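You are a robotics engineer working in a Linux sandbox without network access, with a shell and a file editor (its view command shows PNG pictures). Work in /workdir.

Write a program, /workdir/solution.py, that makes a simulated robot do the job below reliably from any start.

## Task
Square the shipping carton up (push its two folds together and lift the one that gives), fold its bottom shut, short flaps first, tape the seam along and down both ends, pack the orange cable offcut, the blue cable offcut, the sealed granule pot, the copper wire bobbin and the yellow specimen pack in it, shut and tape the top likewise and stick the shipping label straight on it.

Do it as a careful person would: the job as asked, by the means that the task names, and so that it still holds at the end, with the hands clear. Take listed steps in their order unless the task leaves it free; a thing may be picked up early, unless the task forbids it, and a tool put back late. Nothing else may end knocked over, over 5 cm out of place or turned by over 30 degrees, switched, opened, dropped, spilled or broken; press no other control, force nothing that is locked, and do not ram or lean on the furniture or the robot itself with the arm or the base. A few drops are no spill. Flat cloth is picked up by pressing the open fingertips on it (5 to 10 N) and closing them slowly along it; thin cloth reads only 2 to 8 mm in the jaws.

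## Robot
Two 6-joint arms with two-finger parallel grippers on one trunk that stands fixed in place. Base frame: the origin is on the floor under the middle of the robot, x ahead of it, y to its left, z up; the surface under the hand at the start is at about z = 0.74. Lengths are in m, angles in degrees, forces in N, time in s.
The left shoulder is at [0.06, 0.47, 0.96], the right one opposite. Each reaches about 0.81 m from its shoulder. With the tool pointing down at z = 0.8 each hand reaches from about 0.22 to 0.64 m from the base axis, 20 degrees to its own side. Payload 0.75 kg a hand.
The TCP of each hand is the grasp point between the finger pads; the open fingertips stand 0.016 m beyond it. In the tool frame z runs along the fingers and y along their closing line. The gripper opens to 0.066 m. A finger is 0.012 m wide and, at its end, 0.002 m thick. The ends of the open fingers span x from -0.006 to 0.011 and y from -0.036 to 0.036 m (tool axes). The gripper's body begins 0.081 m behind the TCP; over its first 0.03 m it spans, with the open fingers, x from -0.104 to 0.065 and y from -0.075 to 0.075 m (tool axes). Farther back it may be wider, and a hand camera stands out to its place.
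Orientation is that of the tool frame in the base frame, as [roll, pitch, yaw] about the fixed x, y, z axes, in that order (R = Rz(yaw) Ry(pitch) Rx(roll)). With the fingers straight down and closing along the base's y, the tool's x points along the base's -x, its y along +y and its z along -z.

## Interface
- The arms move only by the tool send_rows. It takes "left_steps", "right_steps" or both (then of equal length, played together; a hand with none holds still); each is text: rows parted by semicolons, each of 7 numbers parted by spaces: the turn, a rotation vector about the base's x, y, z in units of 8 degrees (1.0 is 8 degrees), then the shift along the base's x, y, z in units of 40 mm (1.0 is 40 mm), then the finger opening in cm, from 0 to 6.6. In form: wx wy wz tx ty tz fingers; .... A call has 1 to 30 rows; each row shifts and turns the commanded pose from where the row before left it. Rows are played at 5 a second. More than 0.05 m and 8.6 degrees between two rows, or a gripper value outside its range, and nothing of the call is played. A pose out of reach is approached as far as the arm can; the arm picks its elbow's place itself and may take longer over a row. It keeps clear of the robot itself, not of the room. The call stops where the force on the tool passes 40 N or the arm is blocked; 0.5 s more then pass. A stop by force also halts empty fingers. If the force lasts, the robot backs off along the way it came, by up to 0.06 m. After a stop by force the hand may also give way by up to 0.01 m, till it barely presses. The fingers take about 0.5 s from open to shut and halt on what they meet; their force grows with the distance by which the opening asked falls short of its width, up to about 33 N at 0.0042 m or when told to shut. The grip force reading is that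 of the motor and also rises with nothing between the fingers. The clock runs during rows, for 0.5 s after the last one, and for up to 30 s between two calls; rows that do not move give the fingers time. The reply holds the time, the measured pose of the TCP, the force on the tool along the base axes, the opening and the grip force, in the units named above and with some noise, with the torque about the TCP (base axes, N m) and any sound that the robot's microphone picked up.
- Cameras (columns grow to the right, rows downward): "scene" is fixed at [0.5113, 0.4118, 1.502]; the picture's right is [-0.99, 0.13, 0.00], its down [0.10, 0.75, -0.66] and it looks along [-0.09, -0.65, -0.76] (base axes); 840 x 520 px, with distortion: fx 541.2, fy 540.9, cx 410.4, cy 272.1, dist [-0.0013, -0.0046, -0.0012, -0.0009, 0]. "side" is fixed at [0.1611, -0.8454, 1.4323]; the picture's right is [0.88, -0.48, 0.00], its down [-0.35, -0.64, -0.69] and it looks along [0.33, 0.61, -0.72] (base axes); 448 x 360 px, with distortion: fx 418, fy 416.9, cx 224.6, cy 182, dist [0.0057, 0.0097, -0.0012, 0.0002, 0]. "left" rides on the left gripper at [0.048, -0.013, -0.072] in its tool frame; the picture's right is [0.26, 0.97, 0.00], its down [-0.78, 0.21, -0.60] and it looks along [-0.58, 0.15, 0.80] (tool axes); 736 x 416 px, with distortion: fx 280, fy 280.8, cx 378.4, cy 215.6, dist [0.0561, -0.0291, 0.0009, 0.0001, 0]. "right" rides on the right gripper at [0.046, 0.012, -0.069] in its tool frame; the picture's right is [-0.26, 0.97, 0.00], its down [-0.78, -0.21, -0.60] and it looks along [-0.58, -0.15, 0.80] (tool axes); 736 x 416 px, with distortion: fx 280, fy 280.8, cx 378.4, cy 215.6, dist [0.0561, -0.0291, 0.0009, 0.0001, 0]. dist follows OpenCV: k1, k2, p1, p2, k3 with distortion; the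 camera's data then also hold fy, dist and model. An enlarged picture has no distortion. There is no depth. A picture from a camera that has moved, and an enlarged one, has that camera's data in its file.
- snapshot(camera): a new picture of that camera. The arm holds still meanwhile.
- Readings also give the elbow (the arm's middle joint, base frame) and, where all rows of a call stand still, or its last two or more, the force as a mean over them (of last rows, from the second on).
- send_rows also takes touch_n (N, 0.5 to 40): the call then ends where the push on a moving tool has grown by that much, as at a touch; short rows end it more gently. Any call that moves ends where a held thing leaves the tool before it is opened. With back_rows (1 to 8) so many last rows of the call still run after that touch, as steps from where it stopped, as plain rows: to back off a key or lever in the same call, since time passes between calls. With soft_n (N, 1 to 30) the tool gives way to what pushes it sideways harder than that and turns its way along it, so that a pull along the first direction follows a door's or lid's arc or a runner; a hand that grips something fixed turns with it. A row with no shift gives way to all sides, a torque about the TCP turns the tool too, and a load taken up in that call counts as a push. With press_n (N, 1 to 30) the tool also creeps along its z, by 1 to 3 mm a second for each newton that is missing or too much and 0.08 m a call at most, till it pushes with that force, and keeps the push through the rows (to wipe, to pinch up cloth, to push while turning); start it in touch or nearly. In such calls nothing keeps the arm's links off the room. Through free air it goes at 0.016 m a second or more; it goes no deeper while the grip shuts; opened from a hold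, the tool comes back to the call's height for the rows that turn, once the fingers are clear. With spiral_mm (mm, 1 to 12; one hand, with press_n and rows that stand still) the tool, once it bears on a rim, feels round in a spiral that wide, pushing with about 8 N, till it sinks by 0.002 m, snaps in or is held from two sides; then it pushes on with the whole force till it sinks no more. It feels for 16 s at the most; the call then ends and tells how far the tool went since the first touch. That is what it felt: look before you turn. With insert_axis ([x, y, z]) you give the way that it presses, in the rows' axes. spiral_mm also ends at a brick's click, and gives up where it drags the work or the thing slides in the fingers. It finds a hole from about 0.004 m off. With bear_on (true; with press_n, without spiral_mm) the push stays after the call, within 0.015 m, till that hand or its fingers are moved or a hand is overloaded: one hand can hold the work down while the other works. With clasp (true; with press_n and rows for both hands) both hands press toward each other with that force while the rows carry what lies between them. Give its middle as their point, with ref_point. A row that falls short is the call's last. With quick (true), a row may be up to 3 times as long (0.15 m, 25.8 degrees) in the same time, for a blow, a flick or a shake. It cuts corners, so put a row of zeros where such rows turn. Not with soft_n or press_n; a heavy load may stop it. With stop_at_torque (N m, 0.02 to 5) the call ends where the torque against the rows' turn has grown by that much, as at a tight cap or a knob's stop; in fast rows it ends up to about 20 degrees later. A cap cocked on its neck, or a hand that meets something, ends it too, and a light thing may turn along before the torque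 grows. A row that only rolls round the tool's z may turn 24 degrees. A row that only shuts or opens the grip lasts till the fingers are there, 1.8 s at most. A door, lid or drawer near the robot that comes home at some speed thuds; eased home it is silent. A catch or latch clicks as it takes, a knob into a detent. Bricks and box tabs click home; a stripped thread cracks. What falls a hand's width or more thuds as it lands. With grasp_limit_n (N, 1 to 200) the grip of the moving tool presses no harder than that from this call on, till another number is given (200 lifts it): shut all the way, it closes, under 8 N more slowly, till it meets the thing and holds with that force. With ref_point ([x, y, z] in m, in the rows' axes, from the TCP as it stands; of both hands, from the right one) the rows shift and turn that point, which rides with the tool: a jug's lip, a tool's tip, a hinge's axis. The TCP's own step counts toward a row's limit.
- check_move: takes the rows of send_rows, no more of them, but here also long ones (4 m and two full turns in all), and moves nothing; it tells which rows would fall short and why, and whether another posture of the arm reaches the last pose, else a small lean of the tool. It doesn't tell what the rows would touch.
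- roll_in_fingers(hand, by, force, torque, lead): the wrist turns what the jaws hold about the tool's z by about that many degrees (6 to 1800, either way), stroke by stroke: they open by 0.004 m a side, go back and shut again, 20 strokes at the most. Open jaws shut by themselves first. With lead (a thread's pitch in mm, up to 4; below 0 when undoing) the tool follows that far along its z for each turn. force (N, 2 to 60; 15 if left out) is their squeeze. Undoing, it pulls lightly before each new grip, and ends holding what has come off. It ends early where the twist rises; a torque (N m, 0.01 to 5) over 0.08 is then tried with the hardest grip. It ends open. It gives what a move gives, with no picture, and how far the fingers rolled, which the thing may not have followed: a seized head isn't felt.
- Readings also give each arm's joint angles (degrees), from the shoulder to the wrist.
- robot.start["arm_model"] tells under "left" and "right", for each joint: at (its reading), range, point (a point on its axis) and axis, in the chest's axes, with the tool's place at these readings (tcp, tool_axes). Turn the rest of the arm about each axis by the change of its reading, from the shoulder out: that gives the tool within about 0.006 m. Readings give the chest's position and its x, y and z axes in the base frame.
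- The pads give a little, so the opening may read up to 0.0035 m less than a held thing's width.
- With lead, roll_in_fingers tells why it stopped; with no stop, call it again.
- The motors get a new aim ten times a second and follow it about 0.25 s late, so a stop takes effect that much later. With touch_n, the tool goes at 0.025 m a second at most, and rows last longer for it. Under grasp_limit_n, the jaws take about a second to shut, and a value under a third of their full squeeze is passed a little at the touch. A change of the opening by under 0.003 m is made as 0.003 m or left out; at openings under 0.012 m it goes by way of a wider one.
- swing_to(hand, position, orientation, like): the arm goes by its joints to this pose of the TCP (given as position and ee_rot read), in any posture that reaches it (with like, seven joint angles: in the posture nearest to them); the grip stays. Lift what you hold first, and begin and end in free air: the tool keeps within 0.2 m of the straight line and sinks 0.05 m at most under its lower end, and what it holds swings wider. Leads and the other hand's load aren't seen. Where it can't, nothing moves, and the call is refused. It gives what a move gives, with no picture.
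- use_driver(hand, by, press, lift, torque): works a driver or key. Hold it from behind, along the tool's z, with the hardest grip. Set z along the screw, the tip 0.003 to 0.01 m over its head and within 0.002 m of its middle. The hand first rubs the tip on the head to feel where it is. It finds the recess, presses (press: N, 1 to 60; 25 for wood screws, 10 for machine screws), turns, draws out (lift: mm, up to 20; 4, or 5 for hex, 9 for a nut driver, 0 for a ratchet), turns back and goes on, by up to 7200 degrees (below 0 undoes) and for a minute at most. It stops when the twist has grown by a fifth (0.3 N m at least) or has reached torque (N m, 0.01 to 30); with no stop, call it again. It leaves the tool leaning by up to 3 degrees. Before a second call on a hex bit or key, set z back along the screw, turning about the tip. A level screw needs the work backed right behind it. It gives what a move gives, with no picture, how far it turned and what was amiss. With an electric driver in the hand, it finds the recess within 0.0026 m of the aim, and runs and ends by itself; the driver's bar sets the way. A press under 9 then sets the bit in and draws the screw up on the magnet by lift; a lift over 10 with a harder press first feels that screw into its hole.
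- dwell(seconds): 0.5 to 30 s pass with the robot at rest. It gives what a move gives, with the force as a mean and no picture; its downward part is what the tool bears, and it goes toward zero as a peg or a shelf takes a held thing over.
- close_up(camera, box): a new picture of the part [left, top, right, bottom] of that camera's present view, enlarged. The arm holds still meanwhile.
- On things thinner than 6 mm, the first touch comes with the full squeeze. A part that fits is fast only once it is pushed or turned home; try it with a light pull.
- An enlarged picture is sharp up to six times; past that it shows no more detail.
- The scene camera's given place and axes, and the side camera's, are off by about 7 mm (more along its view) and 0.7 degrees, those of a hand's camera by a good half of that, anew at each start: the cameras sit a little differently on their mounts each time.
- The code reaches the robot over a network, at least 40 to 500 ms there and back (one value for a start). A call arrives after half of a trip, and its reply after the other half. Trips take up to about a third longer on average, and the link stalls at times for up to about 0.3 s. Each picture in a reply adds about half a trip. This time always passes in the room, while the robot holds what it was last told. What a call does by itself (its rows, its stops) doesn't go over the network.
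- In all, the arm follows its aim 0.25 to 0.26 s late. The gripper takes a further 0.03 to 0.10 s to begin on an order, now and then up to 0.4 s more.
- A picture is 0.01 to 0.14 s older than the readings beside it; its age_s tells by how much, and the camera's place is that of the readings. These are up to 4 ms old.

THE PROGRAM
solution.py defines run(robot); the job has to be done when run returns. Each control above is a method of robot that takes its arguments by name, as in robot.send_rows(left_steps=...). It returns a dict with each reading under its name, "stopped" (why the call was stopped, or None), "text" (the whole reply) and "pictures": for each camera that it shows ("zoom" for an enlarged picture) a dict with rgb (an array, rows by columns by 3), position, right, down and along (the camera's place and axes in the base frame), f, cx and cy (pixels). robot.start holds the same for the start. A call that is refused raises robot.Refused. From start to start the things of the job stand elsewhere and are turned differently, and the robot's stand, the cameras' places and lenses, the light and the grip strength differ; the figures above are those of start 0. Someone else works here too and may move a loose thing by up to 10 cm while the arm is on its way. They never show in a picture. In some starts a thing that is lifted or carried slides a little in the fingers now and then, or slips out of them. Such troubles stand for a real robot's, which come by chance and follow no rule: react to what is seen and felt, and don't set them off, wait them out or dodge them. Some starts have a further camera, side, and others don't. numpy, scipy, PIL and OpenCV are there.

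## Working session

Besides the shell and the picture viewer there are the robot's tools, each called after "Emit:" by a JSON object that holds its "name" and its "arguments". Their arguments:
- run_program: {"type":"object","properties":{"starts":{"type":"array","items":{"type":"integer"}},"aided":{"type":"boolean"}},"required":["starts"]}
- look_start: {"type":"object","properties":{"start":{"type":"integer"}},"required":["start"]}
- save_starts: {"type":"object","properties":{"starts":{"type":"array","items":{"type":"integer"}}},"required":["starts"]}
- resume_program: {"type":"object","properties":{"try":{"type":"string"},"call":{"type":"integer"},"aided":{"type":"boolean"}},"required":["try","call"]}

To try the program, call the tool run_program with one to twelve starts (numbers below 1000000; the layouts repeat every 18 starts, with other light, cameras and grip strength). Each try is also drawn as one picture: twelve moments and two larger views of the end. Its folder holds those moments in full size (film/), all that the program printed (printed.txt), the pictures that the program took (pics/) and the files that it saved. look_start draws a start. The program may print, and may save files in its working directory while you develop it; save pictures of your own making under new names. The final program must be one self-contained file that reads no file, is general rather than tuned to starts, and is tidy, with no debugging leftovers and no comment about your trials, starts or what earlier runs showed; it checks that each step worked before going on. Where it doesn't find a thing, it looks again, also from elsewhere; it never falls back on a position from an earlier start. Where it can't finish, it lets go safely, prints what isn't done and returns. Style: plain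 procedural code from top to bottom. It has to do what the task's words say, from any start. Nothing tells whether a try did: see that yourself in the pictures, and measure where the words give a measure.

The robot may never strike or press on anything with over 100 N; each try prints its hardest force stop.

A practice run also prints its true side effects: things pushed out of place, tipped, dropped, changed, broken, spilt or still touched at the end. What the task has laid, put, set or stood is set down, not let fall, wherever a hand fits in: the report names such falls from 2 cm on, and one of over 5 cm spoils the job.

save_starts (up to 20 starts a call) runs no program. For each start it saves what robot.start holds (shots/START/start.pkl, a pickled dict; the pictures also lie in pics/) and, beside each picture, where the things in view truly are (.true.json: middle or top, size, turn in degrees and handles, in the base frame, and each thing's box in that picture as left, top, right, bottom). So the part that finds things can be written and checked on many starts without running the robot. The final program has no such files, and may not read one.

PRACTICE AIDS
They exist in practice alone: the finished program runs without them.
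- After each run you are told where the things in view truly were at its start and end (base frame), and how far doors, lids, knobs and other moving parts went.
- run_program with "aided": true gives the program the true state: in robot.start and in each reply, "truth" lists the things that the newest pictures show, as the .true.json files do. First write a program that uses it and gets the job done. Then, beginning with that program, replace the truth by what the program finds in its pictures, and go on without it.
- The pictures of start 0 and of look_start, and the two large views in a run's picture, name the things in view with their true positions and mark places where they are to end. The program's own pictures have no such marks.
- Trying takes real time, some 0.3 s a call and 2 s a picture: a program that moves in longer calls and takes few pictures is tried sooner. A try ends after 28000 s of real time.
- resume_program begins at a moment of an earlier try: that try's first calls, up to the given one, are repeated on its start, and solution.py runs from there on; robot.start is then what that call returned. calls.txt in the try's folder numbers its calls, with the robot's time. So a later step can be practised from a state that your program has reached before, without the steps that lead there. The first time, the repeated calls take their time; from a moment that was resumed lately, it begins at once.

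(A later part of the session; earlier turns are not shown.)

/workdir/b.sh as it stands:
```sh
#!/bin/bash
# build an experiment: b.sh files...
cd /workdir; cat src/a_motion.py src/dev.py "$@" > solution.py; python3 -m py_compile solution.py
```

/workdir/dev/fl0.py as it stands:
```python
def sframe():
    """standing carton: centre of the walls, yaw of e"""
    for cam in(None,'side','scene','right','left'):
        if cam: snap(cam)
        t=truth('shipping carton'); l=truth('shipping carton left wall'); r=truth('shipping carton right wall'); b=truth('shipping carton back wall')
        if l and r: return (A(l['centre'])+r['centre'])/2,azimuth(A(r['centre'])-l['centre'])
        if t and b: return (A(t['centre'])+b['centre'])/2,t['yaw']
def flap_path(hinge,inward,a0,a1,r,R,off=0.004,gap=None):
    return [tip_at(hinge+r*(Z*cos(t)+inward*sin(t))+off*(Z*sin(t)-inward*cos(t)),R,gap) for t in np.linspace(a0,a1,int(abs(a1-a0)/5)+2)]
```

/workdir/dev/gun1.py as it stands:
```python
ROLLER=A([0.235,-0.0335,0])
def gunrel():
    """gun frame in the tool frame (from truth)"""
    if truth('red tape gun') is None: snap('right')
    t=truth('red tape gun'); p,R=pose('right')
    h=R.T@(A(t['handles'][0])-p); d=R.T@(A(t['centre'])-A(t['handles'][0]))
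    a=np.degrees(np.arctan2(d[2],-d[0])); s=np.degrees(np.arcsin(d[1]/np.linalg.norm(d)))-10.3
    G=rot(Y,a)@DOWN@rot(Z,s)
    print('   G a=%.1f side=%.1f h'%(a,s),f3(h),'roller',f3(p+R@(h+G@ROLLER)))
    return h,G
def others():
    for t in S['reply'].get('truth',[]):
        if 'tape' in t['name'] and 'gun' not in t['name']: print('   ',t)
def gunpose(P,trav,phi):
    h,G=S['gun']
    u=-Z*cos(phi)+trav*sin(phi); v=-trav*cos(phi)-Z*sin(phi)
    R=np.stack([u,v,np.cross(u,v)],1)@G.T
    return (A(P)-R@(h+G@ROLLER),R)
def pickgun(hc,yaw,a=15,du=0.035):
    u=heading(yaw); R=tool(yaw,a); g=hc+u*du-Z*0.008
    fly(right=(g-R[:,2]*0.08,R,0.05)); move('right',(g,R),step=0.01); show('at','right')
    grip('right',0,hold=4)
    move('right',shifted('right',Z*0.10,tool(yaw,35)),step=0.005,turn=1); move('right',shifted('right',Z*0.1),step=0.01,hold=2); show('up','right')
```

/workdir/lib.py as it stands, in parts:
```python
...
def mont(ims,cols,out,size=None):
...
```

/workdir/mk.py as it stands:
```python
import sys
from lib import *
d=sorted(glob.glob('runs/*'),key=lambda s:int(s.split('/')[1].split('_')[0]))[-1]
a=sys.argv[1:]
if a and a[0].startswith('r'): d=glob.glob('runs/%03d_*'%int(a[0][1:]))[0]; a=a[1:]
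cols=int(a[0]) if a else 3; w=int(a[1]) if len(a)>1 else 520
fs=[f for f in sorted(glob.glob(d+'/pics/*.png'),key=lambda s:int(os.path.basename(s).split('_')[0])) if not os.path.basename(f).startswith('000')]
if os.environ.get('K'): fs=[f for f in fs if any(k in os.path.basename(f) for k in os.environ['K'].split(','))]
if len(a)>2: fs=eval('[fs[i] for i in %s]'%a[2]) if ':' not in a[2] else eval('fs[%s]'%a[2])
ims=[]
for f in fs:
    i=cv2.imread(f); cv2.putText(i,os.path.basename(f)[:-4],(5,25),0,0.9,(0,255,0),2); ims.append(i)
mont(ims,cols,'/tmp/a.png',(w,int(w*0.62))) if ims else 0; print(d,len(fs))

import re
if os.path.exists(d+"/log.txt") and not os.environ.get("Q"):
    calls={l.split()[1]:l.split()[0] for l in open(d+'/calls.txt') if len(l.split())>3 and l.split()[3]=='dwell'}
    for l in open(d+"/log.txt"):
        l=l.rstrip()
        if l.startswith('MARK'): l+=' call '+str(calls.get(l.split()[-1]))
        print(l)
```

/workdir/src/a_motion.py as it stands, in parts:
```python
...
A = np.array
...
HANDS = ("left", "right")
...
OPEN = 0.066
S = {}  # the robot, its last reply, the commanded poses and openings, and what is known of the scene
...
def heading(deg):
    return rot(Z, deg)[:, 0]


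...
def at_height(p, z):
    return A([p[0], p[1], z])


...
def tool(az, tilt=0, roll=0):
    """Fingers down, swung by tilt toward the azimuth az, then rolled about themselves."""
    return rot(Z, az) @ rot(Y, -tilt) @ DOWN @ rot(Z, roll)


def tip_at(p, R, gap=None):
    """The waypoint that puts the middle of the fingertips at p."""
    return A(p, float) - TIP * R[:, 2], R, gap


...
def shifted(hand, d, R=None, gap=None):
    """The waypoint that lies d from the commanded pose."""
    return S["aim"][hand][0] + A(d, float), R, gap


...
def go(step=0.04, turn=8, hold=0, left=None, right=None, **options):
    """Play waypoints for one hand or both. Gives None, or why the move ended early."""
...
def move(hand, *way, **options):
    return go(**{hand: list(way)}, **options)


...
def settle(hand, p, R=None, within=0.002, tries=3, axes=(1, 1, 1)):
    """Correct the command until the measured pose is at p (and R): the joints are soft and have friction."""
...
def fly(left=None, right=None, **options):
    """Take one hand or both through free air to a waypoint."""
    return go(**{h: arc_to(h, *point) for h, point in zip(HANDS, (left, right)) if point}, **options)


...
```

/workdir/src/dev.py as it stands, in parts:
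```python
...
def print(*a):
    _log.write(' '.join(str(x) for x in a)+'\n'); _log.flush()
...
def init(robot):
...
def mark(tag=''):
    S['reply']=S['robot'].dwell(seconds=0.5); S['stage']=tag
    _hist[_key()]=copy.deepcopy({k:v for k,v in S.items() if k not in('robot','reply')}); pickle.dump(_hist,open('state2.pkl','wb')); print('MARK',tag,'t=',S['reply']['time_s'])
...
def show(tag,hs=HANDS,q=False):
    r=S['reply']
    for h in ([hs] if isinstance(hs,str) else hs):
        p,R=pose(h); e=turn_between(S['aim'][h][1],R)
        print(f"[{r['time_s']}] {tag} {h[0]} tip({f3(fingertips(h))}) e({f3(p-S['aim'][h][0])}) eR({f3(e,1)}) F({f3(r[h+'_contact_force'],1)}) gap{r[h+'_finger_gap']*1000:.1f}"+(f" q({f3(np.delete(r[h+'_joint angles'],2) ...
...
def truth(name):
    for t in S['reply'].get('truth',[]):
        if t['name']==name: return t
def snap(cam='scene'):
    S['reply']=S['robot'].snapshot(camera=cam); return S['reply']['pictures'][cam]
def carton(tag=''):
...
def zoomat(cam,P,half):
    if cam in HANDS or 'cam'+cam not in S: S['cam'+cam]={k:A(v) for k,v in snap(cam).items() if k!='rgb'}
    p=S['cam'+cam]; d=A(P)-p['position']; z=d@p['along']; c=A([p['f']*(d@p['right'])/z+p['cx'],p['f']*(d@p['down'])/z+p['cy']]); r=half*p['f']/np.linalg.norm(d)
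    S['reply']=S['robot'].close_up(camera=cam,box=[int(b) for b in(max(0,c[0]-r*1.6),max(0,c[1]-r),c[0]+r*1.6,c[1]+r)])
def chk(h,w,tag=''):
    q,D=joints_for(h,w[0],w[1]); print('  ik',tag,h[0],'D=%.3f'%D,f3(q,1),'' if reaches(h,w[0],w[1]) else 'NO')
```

View /tmp/a.png

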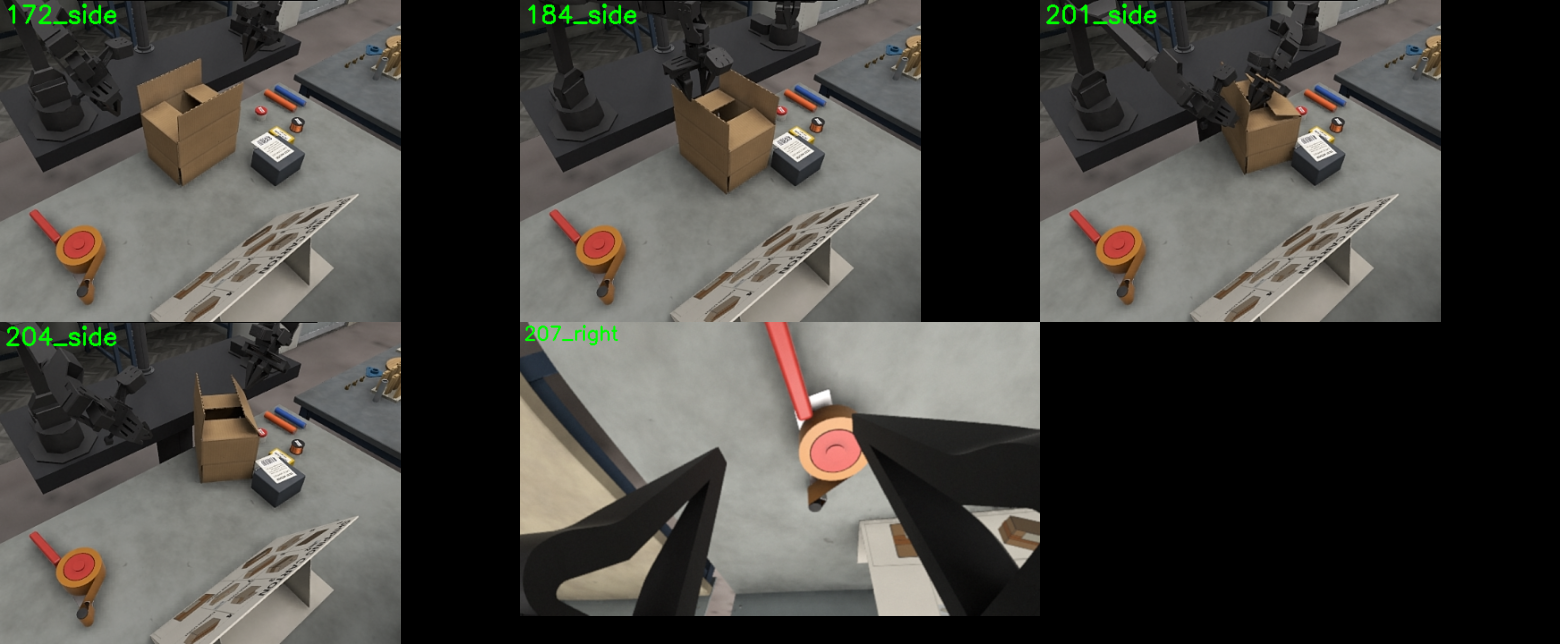

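```bash
cd /workdir; cat dev/layouts.py; ls pics | head; python3 dev/layouts.py; ls /tmp/*.png
```

```text
import sys; sys.path.insert(0,'/workdir')
from lib import *
ims=[]
for s in range(18):
    T={}
    for f in glob.glob(f'shots/{s}/pics/*.true.json'):
        t=json.load(open(f))
        for o in (t if isinstance(t,list) else t['things']): T[o['name']]=o
    acc=[]
    for cam in('scene','side'):
        p=loadpic(f'shots/{s}/pics/000_{cam}.png')
        acc.append(planeview(p,[0.85,0.5,0.74],[0,-1,0],[-1,0,0],1.35,0.8,0.004).astype(np.float32))
    im=np.maximum(*acc).astype(np.uint8)[:,:,::-1].copy()
    px=lambda P:(int((0.5-P[1])/0.004),int((0.85-P[0])/0.004))
    for x in(0.2,0.4,0.6): cv2.line(im,px([x,0.5]),px([x,-0.85]),(0,255,255),1)
    for y in(0.2,0,-0.2,-0.4): cv2.line(im,px([0.85,y]),px([0.05,y]),(0,255,255) if y else (0,0,255),1)
    l=T['shipping label']; a=np.radians(l['yaw']); e=np.array([np.cos(a),np.sin(a)]); u=np.array([-e[1],e[0]])
    c=np.array(l['centre'][:2])+u*0.026
    cv2.polylines(im,[np.array([px(c+e*i*0.06+u*j*0.059) for i,j in((1,1),(1,-1),(-1,-1),(-1,1))])],True,(0,255,0),2)
    cv2.putText(im,str(s),(5,25),0,0.9,(0,255,0),2); ims.append(im)
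mont(ims,4,'/tmp/a.png')
/tmp/a.png
/tmp/m0.png
/tmp/m1.png
/tmp/m2.png
```

View /tmp/a.png

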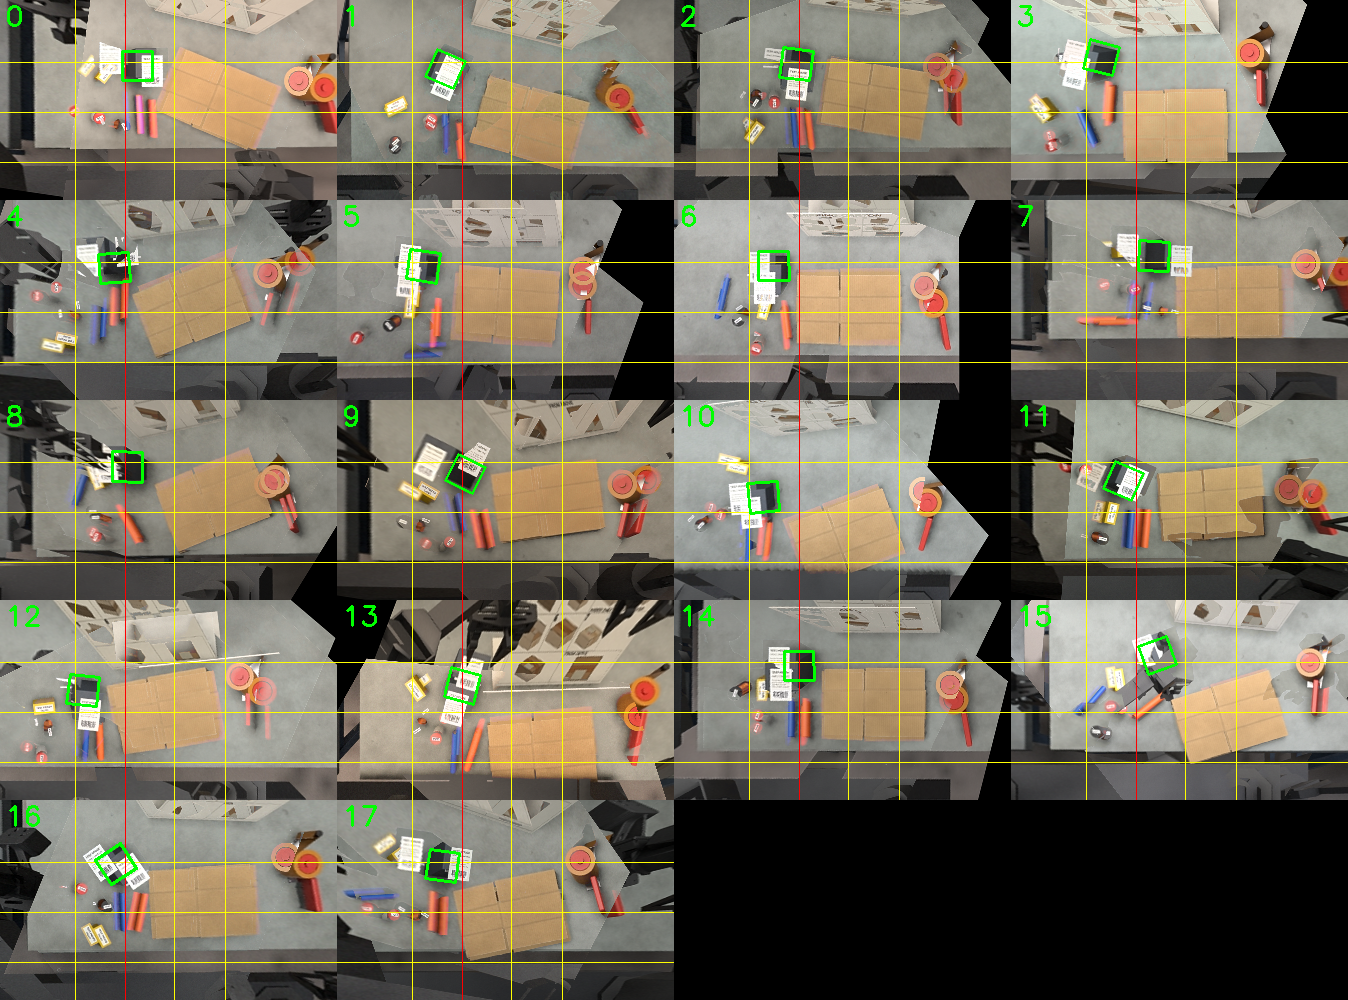

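```bash
cd /workdir; python3 - <<'EOF'
import json,glob,numpy as np
for s in range(18):
    T={}
    for f in glob.glob(f'shots/{s}/pics/*.true.json'):
        for o in json.load(open(f))['things']: T[o['name']]=o
    f=lambda n:'%4d %4d %4d'%(T[n]['centre'][0]*1000,T[n]['centre'][1]*1000,T[n]['yaw']) if n in T else ' '*14
    print('%2d'%s,'|'.join(f(n) for n in('shipping carton','shipping label','orange cable offcut','blue cable offcut','sealed granule pot','copper wire bobbin','yellow specimen pack','red tape gun')))
EOF
```

```text
 0  481 -288 -113| 560  -50  -90| 377  -91    2| 392  -41    3| 384  129  117| 349   33 -153| 560   94 -129|              
 1  389 -181 -105| 550   76 -113| 298   11    7| 325   70    0| 375  131 -124| 285  270  134| 433  266 -154|              
 2  476 -221  -99| 567   13  -97| 349  -41    7| 353   20    5| 468   98    3| 467  171  147| 343  176   54|              
 3  362  -80  -89| 594  145 -104| 452   87  176| 359  176   23| 311  283   16| 636  252  179| 434  341  131|              
 4  389 -189  -69| 552   39  -86| 416   21  178| 347   99   -3| 447  284   -5| 384  203 -173| 263  245  167|              
 5  432  -89  -94| 559  157  -98| 364   96   -3| 255  135  -87| 334  379  -25| 379  257 -136| 446  182   84|              
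 6  440 -115  -90| 560  100  -90| 373   44    6| 484  292  167| 310  147 -115| 416  216  125| 455  121 -104|              
 7  439 -290  -89| 599  -72  -92| 369  113  -89| 449  -12  -10| 495   64  109| 409  -92   73| 644   76    4|              
 8  424 -264  -70| 556  -10  -91| 353  -20   29| 502  194  162| 309   91  156| 390   97  -88| 547  108  -70|              
 9  420 -266  -82| 531   -1 -116| 316  -94   11| 381    9 -168| 254   70  144| 339  160 -112| 460  145  -30|              
10               | 436  139  -85| 301  115   -6| 282  196   -2| 409  287  -14| 368  366  136| 590  231  167|              
11  416 -225  -86| 502   60 -113| 327  -38  175| 324   20   -4| 553  209   15| 291  143 -104| 388  102   77|              
12  410  -72  -80| 462  169  -96| 327  117    1| 312  172   -3| 270  345  177| 368  313    9| 452  335    7|              
13  252 -233  -84| 481    5 -105| 283  -49  163| 274   23   -3| 345   84  -93| 372  156  124| 521  168  126|              
14  440 -215  -90| 560    0  -90| 375  -40    0| 375   20    0| 378  122  159| 504  208  161| 510  115  -90|              
15  360 -290  -74| 604  -94  -70| 427  -47  128| 447  180  139| 410   70  -81| 314  130   86| 528   76  -81|              
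16  440 -218  -87| 571   21  -56| 407  -47  -12| 409   24    2| 503  194   69| 434   96  -79| 318  114  -62|              
17  369 -126  -79| 560   80  -98| 389   77   -3| 464  330   93| 389  289  -93| 390  170 -122| 638  244 -143|              
```

```bash
cd /workdir; cat > dev/e19.py <<'EOF'
def run(robot):
    init(robot); snap('side')
    c,a=sframe(); u=heading(a+90); print(c,a)
    RS=dict(left=tool(-55,48),right=tool(60,40))
    def path(a0,a1,r=0.062):
        return {h:flap_path(c+u*0.0865*s+Z*0.051,-u*s,a0,a1,r,RS[h],gap=0) for h,s in(('right',1),('left',-1))}
    p=path(-25,-20); move('right',shifted('right',u*0.08)); fly(**{h:p[h][0] for h in HANDS})
    for h in HANDS: settle(h,p[h][0][0]); chk(h,p[h][0]); chk(h,path(90,105)[h][-1])
    a0=-25
    for a1 in(30,60,90,105,120):
        why=go(**path(a0,a1)); a0=a1; show(a1); carton()
        if why: break
    S['reply']=robot.dwell(seconds=10); carton('held'); snap('side'); mark('pressed')
    go(**path(a0,20)); carton('back'); go(**{h:[shifted(h,Z*0.04+u*s*0.1)] for h,s in(('right',1),('left',-1))}); carton('off'); snap('side')
    mark('longs')
    fly(right=(A([0.38,-0.66,0.97]),tool(0),0.066)); snap('right'); t=truth('red tape gun')
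    pickgun(A(t['handles'][0]),t['yaw']); S['gun']=gunrel(); carton(); mark('gun')
EOF
./b.sh dev/fl0.py dev/gun1.py dev/e19.py
```

```text
(no output)
```

Emit:
{"name": "resume_program", "arguments": {"try": "024_start14", "call": 145, "aided": true}}

```text
start 14: the program ran to its end; ended at 404 s after 27 calls; force stops 0; side effects: ship gun is still touched; picture: runs/025_start14/film.png
truly, at the start (base frame, m): shipping carton middle [0.44, -0.215, 0.742], turned -90.0 degrees; orange cable offcut middle [0.375, -0.04, 0.754], turned 0.0 degrees; shipping carton inside top [0.395, -0.215, 0.828], turned -90.0 degrees; blue cable offcut middle [0.375, 0.02, 0.752], turned 0.0 degrees; sealed granule pot middle [0.378, 0.122, 0.76], turned 159.0 degrees; copper wire bobbin middle [0.504, 0.208, 0.758], turned 161.0 degrees; yellow specimen pack middle [0.51, 0.115, 0.754], turned -90.0 degrees; shipping label middle [0.56, 0.0, 0.815], turned -90.0 degrees; shipping carton front bottom flap middle [0.346, -0.215, 0.742], turned to 0.0 degrees (shut 90.0, open 0.0); shipping carton left bottom flap middle [0.35, -0.18, 0.749], turned to 0.0 degrees (shut 90.0, open 0.0); shipping carton back bottom flap middle [0.346, -0.385, 0.752], turned to 0.0 degrees (shut 90.0, open 0.0); shipping carton left wall middle [0.44, -0.18, 0.749], turned to 2.0 degrees (shut 90.0, open 0.0); shipping carton back wall middle [0.44, -0.385, 0.752], turned to 178.0 degrees (shut 90.0, open 0.0); shipping carton right bottom flap middle [0.35, -0.42, 0.745], turned to -0.0 degrees (shut 90.0, open 0.0); shipping carton right wall middle [0.44, -0.42, 0.745], turned to 2.0 degrees (shut 90.0, open 0.0); shipping carton front top flap middle [0.534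, -0.215, 0.742], turned to 0.0 degrees (shut 90.0, open 0.0)
truly, at the end (base frame, m): shipping carton middle [0.426, -0.071, 0.876], turned 177.0 degrees; orange cable offcut middle [0.359, 0.279, 0.754], turned 1.0 degrees; blue cable offcut middle [0.36, 0.339, 0.752], turned 0.0 degrees; sealed granule pot middle [0.377, 0.148, 0.76], turned 165.0 degrees; copper wire bobbin middle [0.504, 0.208, 0.758], turned 161.0 degrees; yellow specimen pack middle [0.51, 0.115, 0.754], turned -90.0 degrees; shipping label middle [0.56, 0.0, 0.815], turned -90.0 degrees; red tape gun middle [0.461, -0.629, 0.947], turned 12.0 degrees; shipping carton front bottom flap middle [0.424, -0.106, 0.953], turned to 53.4 degrees (shut 90.0, open 0.0); shipping carton right bottom flap middle [0.339, -0.155, 0.924], turned to 88.9 degrees (shut 90.0, open 0.0); shipping carton left bottom flap middle [0.497, -0.161, 0.924], turned to 88.9 degrees (shut 90.0, open 0.0); shipping carton back bottom flap middle [0.412, -0.21, 0.953], turned to 53.4 degrees (shut 90.0, open 0.0); shipping carton right wall middle [0.297, -0.151, 0.876], turned to 87.7 degrees (shut 90.0, open 0.0); shipping carton front top flap middle [0.426, -0.073, 0.783], turned to 1.8 degrees (shut 90.0, open 0.0); shipping carton left wall middle [0.54, -0.165, 0.876], turned to 87.7 degrees (shut 90.0, open 0.0); shipping carton back wall middle [0.41, -0.244, 0.876], turned to 92.3 degrees (shut 90.0, open 0.0)
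truly, parts that move: shipping carton front bottom flap turns from 90 (shut) to 0 (open) degrees: 0 at the start, -1.4 to 90.4 on the way, 53.4 at the end; shipping carton left bottom flap turns from 90 (shut) to 0 (open) degrees: 0 at the start, 0 to 91.8 on the way, 88.9 at the end; shipping carton back bottom flap turns from 90 (shut) to 0 (open) degrees: 0 at the start, -2.6 to 90.4 on the way, 53.4 at the end; shipping carton left wall turns from 90 (shut) to 0 (open) degrees: 2 at the start, 2 to 90.1 on the way, 87.7 at the end; shipping carton back wall turns from 90 (shut) to 0 (open) degrees: 178 at the start, 89.9 to 178 on the way, 92.3 at the end; shipping carton right bottom flap turns from 90 (shut) to 0 (open) degrees: -0 at the start, -0 to 91.9 on the way, 88.9 at the end; shipping carton right wall turns from 90 (shut) to 0 (open) degrees: 2 at the start, 2 to 90.1 on the way, 87.7 at the end; shipping carton front top flap turns from 90 (shut) to 0 (open) degrees: 0 at the start, -1.2 to 1.8 on the way, 1.8 at the end
```

```bash
cd /workdir; python3 mk.py 2 520 1:3
```

```text
runs/025_start14 2
resumed 024_start14 0.0003 yawed
[ 0.4175 -0.1635  0.876 ] -176.4677054161091
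  ik  l D=0.493 -56 24 82 2 26 -3
  ik  l D=0.554 -61 45 59 9 29 -12
  ik  r D=0.356 13 -6 119 41 45 -71
  ik  r D=0.353 29 5 120 47 27 -69
[358.6] 30 l tip(429 -94 991) e(15 10 8) eR(3 0 1) F(-9 24 1) gap0.0
[358.6] 30 r tip(433 -231 989) e(12 -9 6) eR(1 -1 -1) F(-6 -15 3) gap0.0
   T  C(424 -77 876) yaw-180 tilt90 W=90 bb=20 fb=17 lb=82 rb=86
[360.8] 60 l tip(453 -104 989) e(37 24 28) eR(2 -2 3) F(-10 36 10) gap0.0
[360.8] 60 r tip(451 -228 985) e(30 -30 23) eR(2 -3 -4) F(-4 -31 18) gap0.0
   T  C(448 -81 876) yaw177 tilt90 W=90 bb=27 fb=21 lb=83 rb=86 ft=-1
[363.0] 90 l tip(432 -134 952) e(16 5 21) eR(1 -1 1) F(3 2 9) gap0.0
[363.0] 90 r tip(434 -187 946) e(15 0 15) eR(2 -2 0) F(4 -2 9) gap0.0
   T  C(430 -75 876) yaw177 tilt90 W=90 bb=77 fb=75 lb=89 rb=89
[364.7] 105 l tip(425 -139 938) e(9 -1 23) eR(1 -1 0) F(2 -4 10) gap0.0
[364.7] 105 r tip(433 -185 934) e(13 3 18) eR(3 -2 1) F(2 0 11) gap0.0
   T  C(428 -75 876) yaw177 tilt90 W=90 bb=90 fb=90 lb=90 rb=90
[366.3] 120 l tip(423 -139 938) e(7 -6 38) eR(-1 -2 0) F(6 -11 17) gap0.0
[366.3] 120 r tip(433 -183 934) e(13 10 34) eR(4 -3 1) F(-2 1 23) gap0.0
   T  C(428 -73 876) yaw177 tilt90 W=90 bb=90 fb=90 lb=90 rb=90 ft=1
   T held C(428 -73 876) yaw177 tilt90 W=90 bb=90 fb=90 lb=92 rb=92 bt=-1
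MARK pressed t= 378.2 call 160
   T back C(426 -71 876) yaw177 tilt90 W=88 bb=53 fb=53 lb=89 rb=89 ft=2
   T off C(426 -71 876) yaw177 tilt90 W=88 bb=53 fb=53 lb=89 rb=89 ft=2
MARK longs t= 385.8 call 164
[393.3] at r tip(412 -652 751) e(3 5 5) eR(1 -1 1) F(-6 3 4) gap49.8
[402.8] up r tip(418 -651 935) e(4 5 -13) eR(2 1 1) F(0 0 -10) gap21.8
   G a=40.0 side=1.3 h 27 -6 -27 roller 609 -648 931
   T  C(426 -71 876) yaw177 tilt90 W=88 bb=53 fb=53 lb=89 rb=89 ft=2
MARK gun t= 403.9 call 172
```

View /tmp/a.png

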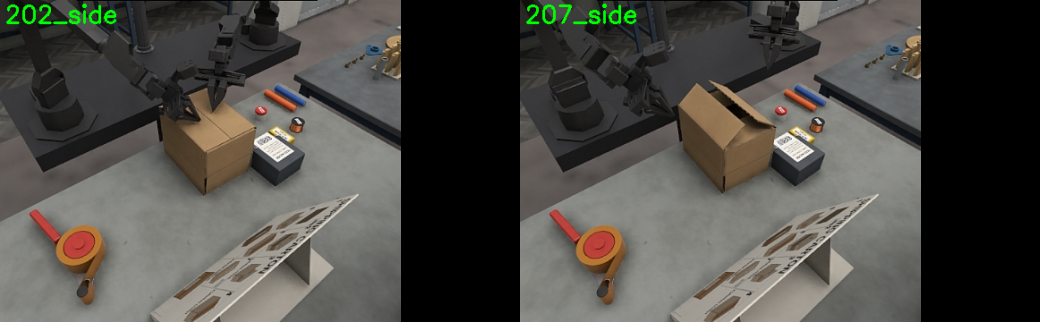

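```bash
cd /workdir; cat > dev/e20.py <<'EOF'
def run(robot):
    init(robot); snap('side')
    c,a=sframe(); tr=heading(a); top=at_height(c,0.929); print(c,a)
    RL=tool(-40,48); w=tip_at(top+tr*0.06+Z*0.09,RL,OPEN); chk('left',w); fly(left=w); settle('left',w[0])
    move('left',tip_at(top+tr*0.06-Z*0.022,RL),step=0.005,hold=1); show('hold','left'); carton(); mark('holding')
    P=lambda s,z:top+tr*s+Z*z
    w=gunpose(P(-0.17,0.03),tr,-10); chk('right',w); move('right',shifted('right',Z*0.1),step=0.02); fly(right=w,step=0.02,turn=4); S['gun']=gunrel()
    w=gunpose(P(-0.16,-0.045),tr,-10); move('right',w,step=0.01); settle('right',*w); show('out','right'); gunrel(); carton(); zoomat('side',P(-0.12,0),0.09); mark('outside')
    move('right',shifted('right',tr*0.033),step=0.003,hold=2); show('wall','right'); gunrel(); others(); carton()
    move('right',shifted('right',Z*0.025),step=0.003,hold=1); show('up1','right'); gunrel(); others();  zoomat('side',P(-0.12,0),0.09)
    move('right',shifted('right',Z*0.025),step=0.003,hold=1); show('up2','right'); gunrel(); others();  zoomat('side',P(-0.12,0),0.09)
    move('right',shifted('right',tr*0.06),step=0.003,hold=1); show('top','right'); gunrel(); carton(); zoomat('side',P(-0.12,0),0.09); others(); mark('ontop')
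    print(S['reply']['text'][:2500])
EOF
./b.sh dev/fl0.py dev/gun1.py dev/e20.py
```

```text
(no output)
```

Emit:
{"name": "resume_program", "arguments": {"try": "025_start14", "call": 172, "aided": true}}

```text
start 14: the program ran to its end; ended at 451 s after 24 calls; force stops 0; side effects: ship carton back bottom is still touched; ship carton front bottom is still touched; ship gun is still touched; picture: runs/026_start14/film.png
truly, at the start (base frame, m): shipping carton middle [0.44, -0.215, 0.742], turned -90.0 degrees; orange cable offcut middle [0.375, -0.04, 0.754], turned 0.0 degrees; shipping carton inside top [0.395, -0.215, 0.828], turned -90.0 degrees; blue cable offcut middle [0.375, 0.02, 0.752], turned 0.0 degrees; sealed granule pot middle [0.378, 0.122, 0.76], turned 159.0 degrees; copper wire bobbin middle [0.504, 0.208, 0.758], turned 161.0 degrees; yellow specimen pack middle [0.51, 0.115, 0.754], turned -90.0 degrees; shipping label middle [0.56, 0.0, 0.815], turned -90.0 degrees; shipping carton front bottom flap middle [0.346, -0.215, 0.742], turned to 0.0 degrees (shut 90.0, open 0.0); shipping carton left bottom flap middle [0.35, -0.18, 0.749], turned to 0.0 degrees (shut 90.0, open 0.0); shipping carton back bottom flap middle [0.346, -0.385, 0.752], turned to 0.0 degrees (shut 90.0, open 0.0); shipping carton left wall middle [0.44, -0.18, 0.749], turned to 2.0 degrees (shut 90.0, open 0.0); shipping carton back wall middle [0.44, -0.385, 0.752], turned to 178.0 degrees (shut 90.0, open 0.0); shipping carton right bottom flap middle [0.35, -0.42, 0.745], turned to -0.0 degrees (shut 90.0, open 0.0); shipping carton right wall middle [0.44, -0.42, 0.745], turned to 2.0 degrees (shut 90.0, open 0.0); shipping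 carton front top flap middle [0.534, -0.215, 0.742], turned to 0.0 degrees (shut 90.0, open 0.0)
truly, at the end (base frame, m): shipping carton middle [0.394, -0.067, 0.876], turned 178.0 degrees; orange cable offcut middle [0.359, 0.279, 0.754], turned 1.0 degrees; shipping carton inside top [0.391, -0.154, 0.921], turned 178.0 degrees; blue cable offcut middle [0.36, 0.339, 0.752], turned 0.0 degrees; sealed granule pot middle [0.377, 0.148, 0.76], turned 165.0 degrees; copper wire bobbin middle [0.504, 0.208, 0.758], turned 161.0 degrees; yellow specimen pack middle [0.51, 0.115, 0.754], turned -90.0 degrees; shipping label middle [0.56, 0.0, 0.815], turned -90.0 degrees; shipping carton front bottom flap middle [0.392, -0.11, 0.927], turned to 90.3 degrees (shut 90.0, open 0.0); shipping carton back bottom flap middle [0.383, -0.197, 0.927], turned to 90.3 degrees (shut 90.0, open 0.0); shipping carton right bottom flap middle [0.309, -0.153, 0.923], turned to 90.0 degrees (shut 90.0, open 0.0); red tape gun middle [0.519, -0.163, 1.083], turned -3.0 degrees; shipping carton left bottom flap middle [0.467, -0.154, 0.923], turned to 90.0 degrees (shut 90.0, open 0.0); shipping carton back wall middle [0.382, -0.24, 0.876], turned to 92.3 degrees (shut 90.0, open 0.0); shipping carton right wall middle [0.266, -0.15, 0.876], turned to 87.7 degrees (shut 90.0, open 0.0); shipping carton left wall middle [0.51, -0.157, 0.876], turned to 87.8 degrees (shut 90.0, open 0.0)
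truly, parts that move: shipping carton front bottom flap turns from 90 (shut) to 0 (open) degrees: 0 at the start, -1.3 to 90.4 on the way, 90.3 at the end; shipping carton left bottom flap turns from 90 (shut) to 0 (open) degrees: 0 at the start, 0 to 91.8 on the way, 90 at the end; shipping carton back bottom flap turns from 90 (shut) to 0 (open) degrees: 0 at the start, 0 to 90.4 on the way, 90.3 at the end; shipping carton left wall turns from 90 (shut) to 0 (open) degrees: 2 at the start, 2 to 90 on the way, 87.8 at the end; shipping carton back wall turns from 90 (shut) to 0 (open) degrees: 178 at the start, 90 to 178 on the way, 92.3 at the end; shipping carton right bottom flap turns from 90 (shut) to 0 (open) degrees: -0 at the start, -0 to 91.9 on the way, 90 at the end; shipping carton right wall turns from 90 (shut) to 0 (open) degrees: 2 at the start, 2 to 90 on the way, 87.7 at the end; shipping carton front top flap turns from 90 (shut) to 0 (open) degrees: 0 at the start, -1.2 to 1.8 on the way, 1.8 at the end
```

```bash
cd /workdir; K=zoom python3 mk.py 2 600
```

```text
runs/026_start14 4
resumed 025_start14 0.0006 gun
[ 0.4185 -0.158   0.876 ] 176.70265363297895
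  ik  l D=0.587 -71 44 40 28 56 -39
[415.5] hold l tip(365 -159 936) e(6 -5 29) eR(1 -1 0) F(2 -8 13) gap65.9
   T  C(426 -71 876) yaw177 tilt90 W=88 bb=90 fb=90 lb=90 rb=90
MARK holding t= 416.6 call 179
  ik  r D=0.620 17 47 11 43 92 120 NO
  STOP right hand out of reach, approached as far as the arm can: row 19 (row 19: the arm is stretched; short by 0.004 m and 1.0 degrees)
   G a=39.1 side=7.3 h 41 3 -36 roller 639 -221 966
[434.2] out r tip(571 -152 1055) e(4 0 -25) eR(-1 1 0) F(2 1 -9) gap21.8
   G a=38.3 side=3.1 h 24 -4 -19 roller 554 -168 859
   T  C(426 -71 876) yaw177 tilt90 W=88 bb=90 fb=90 lb=90 rb=90
MARK outside t= 435.7 call 188
[438.9] wall r tip(544 -155 1065) e(9 -4 -16) eR(-1 -1 0) F(19 3 -2) gap22.5
   G a=38.8 side=7.7 h 22 -6 -18 roller 552 -171 866
   T  C(426 -70 876) yaw177 tilt90 W=88 bb=90 fb=90 lb=90 rb=90
[441.6] up1 r tip(542 -153 1092) e(8 -2 -14) eR(-1 -1 0) F(1 -2 -9) gap22.7
   G a=39.0 side=8.3 h 22 -7 -19 roller 553 -167 894
[444.4] up2 r tip(539 -152 1129) e(4 -1 -2) eR(0 -1 0) F(-7 -3 -9) gap22.8
   G a=39.2 side=8.7 h 22 -8 -19 roller 551 -163 931
   heard: rip, rip
[449.4] top r tip(485 -149 1127) e(10 -1 -3) eR(-1 -3 0) F(17 4 3) gap24.4
   G a=39.6 side=13.3 h 22 -9 -19 roller 520 -161 933
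   T  C(394 -67 876) yaw178 tilt90 W=88 bb=90 fb=90 lb=90 rb=90
MARK ontop t= 450.7 call 196
time_s: 450.7
left_position: [0.357, -0.151, 0.9464]
left_ee_rot: [178.3, 48.4, 138.7]
left_contact_force: [0.4, 0.6, 11.9]
left_mean force: [-0.1, -0.26, 11.27]
left_moment: [0.03, -0.06, 0.03]
left_finger_gap: 0.0659
left_grip_force: 0.0
left_joint angles: [71.0, 47.0, 0.0, 51.1, -34.9, 43.8, 47.7]
left_elbow: [0.144, 0.224, 1.1211]
right_position: [0.4826, -0.1612, 1.1374]
right_ee_rot: [169.3, -50.7, 95.6]
right_contact_force: [15.6, 4.2, 1.6]
right_mean force: [16.13, 3.73, 1.93]
right_moment: [0.0, -0.8, 0.07]
right_finger_gap: 0.0244
right_grip_force: 20.5
right_joint angles: [21.0, 14.0, 0.0, 71.3, 46.4, 70.8, 104.1]
right_elbow: [0.1811, -0.423, 1.2369]
chest position: [0.0001, -0.0001, 0.9601]
chest axes: [[1.0, 0.0, 0.0], [0.0, 1.0, -0.0001], [0.0, 0.0001, 1.0]]
```

View /tmp/a.png

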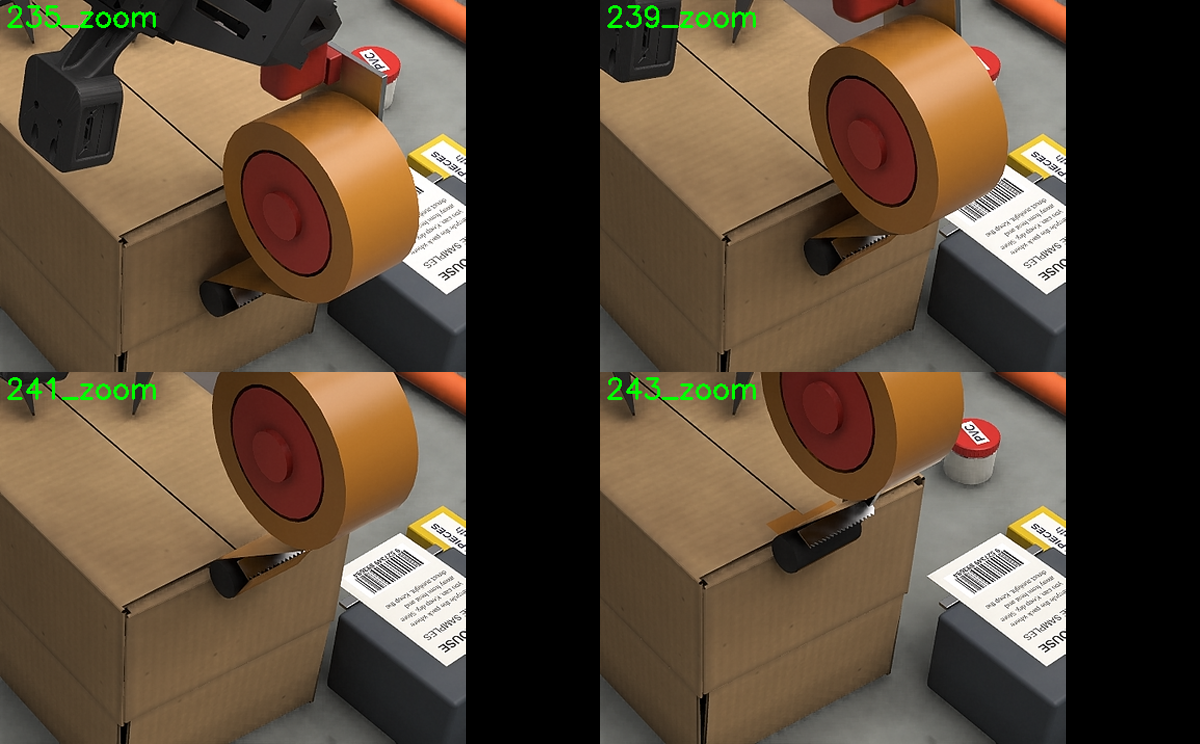

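```bash
cd /workdir; python3 -c "
from lib import *
ims=[cv2.imread('runs/026_start14/pics/%d_zoom.png'%k) for k in(239,243)]; print(ims[0].shape)
h,w=ims[0].shape[:2]
mont([i[int(h*.3):int(h*.85),int(w*.25):int(w*.8)] for i in ims],2,'/tmp/a.png',(750,600))
"; tail -12 runs/026_start14/calls.txt | cut -c1-250
```

```text
(358, 448, 3)
185 434.2 s send_rows
186 434.3 s snapshot
187 434.5 s close_up
188 435.7 s dwell
189 438.9 s send_rows
190 441.6 s send_rows
191 441.7 s close_up
192 444.4 s send_rows
193 444.5 s close_up
194 449.4 s send_rows
195 449.5 s close_up
196 450.7 s dwell
```

View /tmp/a.png

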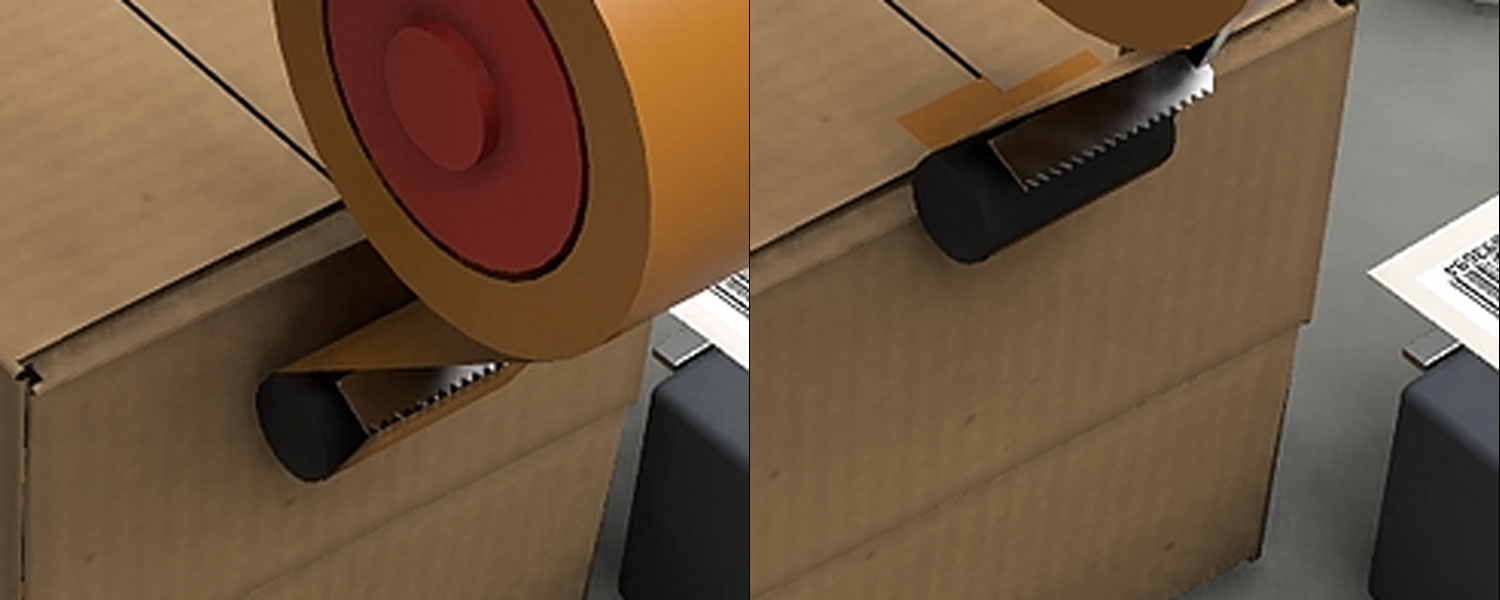

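```bash
cd /workdir; cat > dev/e21.py <<'EOF'
def run(robot):
    init(robot); snap('side')
    def frame():
        c,a=sframe(); tr=heading(a); top=at_height(c,0.929); return tr,(lambda s,z:top+tr*s+Z*z+Z*0.012)
    tr,P=frame()
    def roll(tag,s,z,phi,step=0.004,pic=True):
        w=gunpose(P(s,z),tr,phi); why=move('right',w,step=step,turn=2,hold=1); show(tag,'right'); gunrel(); carton(); others()
        if pic: zoomat('side',P(min(s,0.08),0),0.11)
    roll('down wall',-0.120,-0.035,-5); roll('up wall',-0.120,0.018,-5)
    roll('top',-0.10,0.004,-10,pic=False); roll('top2',-0.03,0.0,-10)
    move('left',shifted('left',Z*0.05),shifted('left',Z*0.06+Y*0.15)); carton('left off'); mark('half')
    roll('top3',0.10,0.0,-35)
    tr,P=frame(); w=tip_at(P(-0.03,0.04),tool(-55,48)); chk('left',w); fly(left=w); move('left',tip_at(P(-0.03,-0.037),w[1]),step=0.005); show('hold','left'); mark('end')
    roll('corner',0.128,0.0,-50,pic=False); roll('corner2',0.128,-0.02,-55,pic=False); roll('wall',0.125,-0.05,-55); snap('scene'); mark('walled')
    roll('tilt',0.125,-0.05,-35); snap('scene')
    roll('away',0.17,-0.05,-35); snap('scene')
EOF
./b.sh dev/fl0.py dev/gun1.py dev/e21.py
```

```text
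(no output)
```

Emit:
{"name": "resume_program", "arguments": {"try": "026_start14", "call": 196, "aided": true}}

```text
start 14: the program ran to its end; ended at 502 s after 28 calls; force stops 0; side effects: ship carton back bottom is still touched; ship carton front bottom is still touched; ship gun is still touched; picture: runs/027_start14/film.png
truly, at the start (base frame, m): shipping carton middle [0.44, -0.215, 0.742], turned -90.0 degrees; orange cable offcut middle [0.375, -0.04, 0.754], turned 0.0 degrees; shipping carton inside top [0.395, -0.215, 0.828], turned -90.0 degrees; blue cable offcut middle [0.375, 0.02, 0.752], turned 0.0 degrees; sealed granule pot middle [0.378, 0.122, 0.76], turned 159.0 degrees; copper wire bobbin middle [0.504, 0.208, 0.758], turned 161.0 degrees; yellow specimen pack middle [0.51, 0.115, 0.754], turned -90.0 degrees; shipping label middle [0.56, 0.0, 0.815], turned -90.0 degrees; shipping carton front bottom flap middle [0.346, -0.215, 0.742], turned to 0.0 degrees (shut 90.0, open 0.0); shipping carton left bottom flap middle [0.35, -0.18, 0.749], turned to 0.0 degrees (shut 90.0, open 0.0); shipping carton back bottom flap middle [0.346, -0.385, 0.752], turned to 0.0 degrees (shut 90.0, open 0.0); shipping carton left wall middle [0.44, -0.18, 0.749], turned to 2.0 degrees (shut 90.0, open 0.0); shipping carton back wall middle [0.44, -0.385, 0.752], turned to 178.0 degrees (shut 90.0, open 0.0); shipping carton right bottom flap middle [0.35, -0.42, 0.745], turned to -0.0 degrees (shut 90.0, open 0.0); shipping carton right wall middle [0.44, -0.42, 0.745], turned to 2.0 degrees (shut 90.0, open 0.0); shipping carton front top flap middle [0.534, -0.215, 0.742], turned to 0.0 degrees (shut 90.0, open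 0.0)
truly, at the end (base frame, m): shipping carton middle [0.394, -0.07, 0.876], turned 178.0 degrees; orange cable offcut middle [0.359, 0.279, 0.754], turned 1.0 degrees; shipping carton inside top [0.391, -0.156, 0.921], turned 178.0 degrees; blue cable offcut middle [0.36, 0.339, 0.752], turned 0.0 degrees; sealed granule pot middle [0.377, 0.148, 0.76], turned 165.0 degrees; copper wire bobbin middle [0.504, 0.208, 0.758], turned 161.0 degrees; yellow specimen pack middle [0.51, 0.115, 0.754], turned -90.0 degrees; shipping label middle [0.56, 0.0, 0.815], turned -90.0 degrees; shipping carton front bottom flap middle [0.393, -0.113, 0.927], turned to 90.3 degrees (shut 90.0, open 0.0); shipping carton left bottom flap middle [0.467, -0.157, 0.923], turned to 90.0 degrees (shut 90.0, open 0.0); shipping carton back bottom flap middle [0.384, -0.2, 0.927], turned to 90.3 degrees (shut 90.0, open 0.0); red tape gun middle [0.195, -0.158, 1.019], turned -24.0 degrees; shipping carton left wall middle [0.51, -0.16, 0.876], turned to 87.8 degrees (shut 90.0, open 0.0); shipping carton right bottom flap middle [0.309, -0.155, 0.923], turned to 90.0 degrees (shut 90.0, open 0.0); shipping carton back wall middle [0.382, -0.243, 0.876], turned to 92.2 degrees (shut 90.0, open 0.0); shipping carton right wall middle [0.266, -0.153, 0.876], turned to 87.8 degrees (shut 90.0, open 0.0)
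truly, parts that move: shipping carton front bottom flap turns from 90 (shut) to 0 (open) degrees: 0 at the start, 0 to 90.3 on the way, 90.3 at the end; shipping carton left bottom flap turns from 90 (shut) to 0 (open) degrees: 0 at the start, 0 to 90.1 on the way, 90 at the end; shipping carton back bottom flap turns from 90 (shut) to 0 (open) degrees: 0 at the start, 0 to 90.3 on the way, 90.3 at the end; shipping carton left wall turns from 90 (shut) to 0 (open) degrees: 2 at the start, 2 to 87.8 on the way, 87.8 at the end; shipping carton back wall turns from 90 (shut) to 0 (open) degrees: 178 at the start, 92.2 to 178 on the way, 92.2 at the end; shipping carton right bottom flap turns from 90 (shut) to 0 (open) degrees: -0 at the start, -0 to 90 on the way, 90 at the end; shipping carton right wall turns from 90 (shut) to 0 (open) degrees: 2 at the start, 2 to 87.8 on the way, 87.8 at the end; shipping carton front top flap turns from 90 (shut) to 0 (open) degrees: 0 at the start, 0 to 2.2 on the way, 1.2 at the end
```

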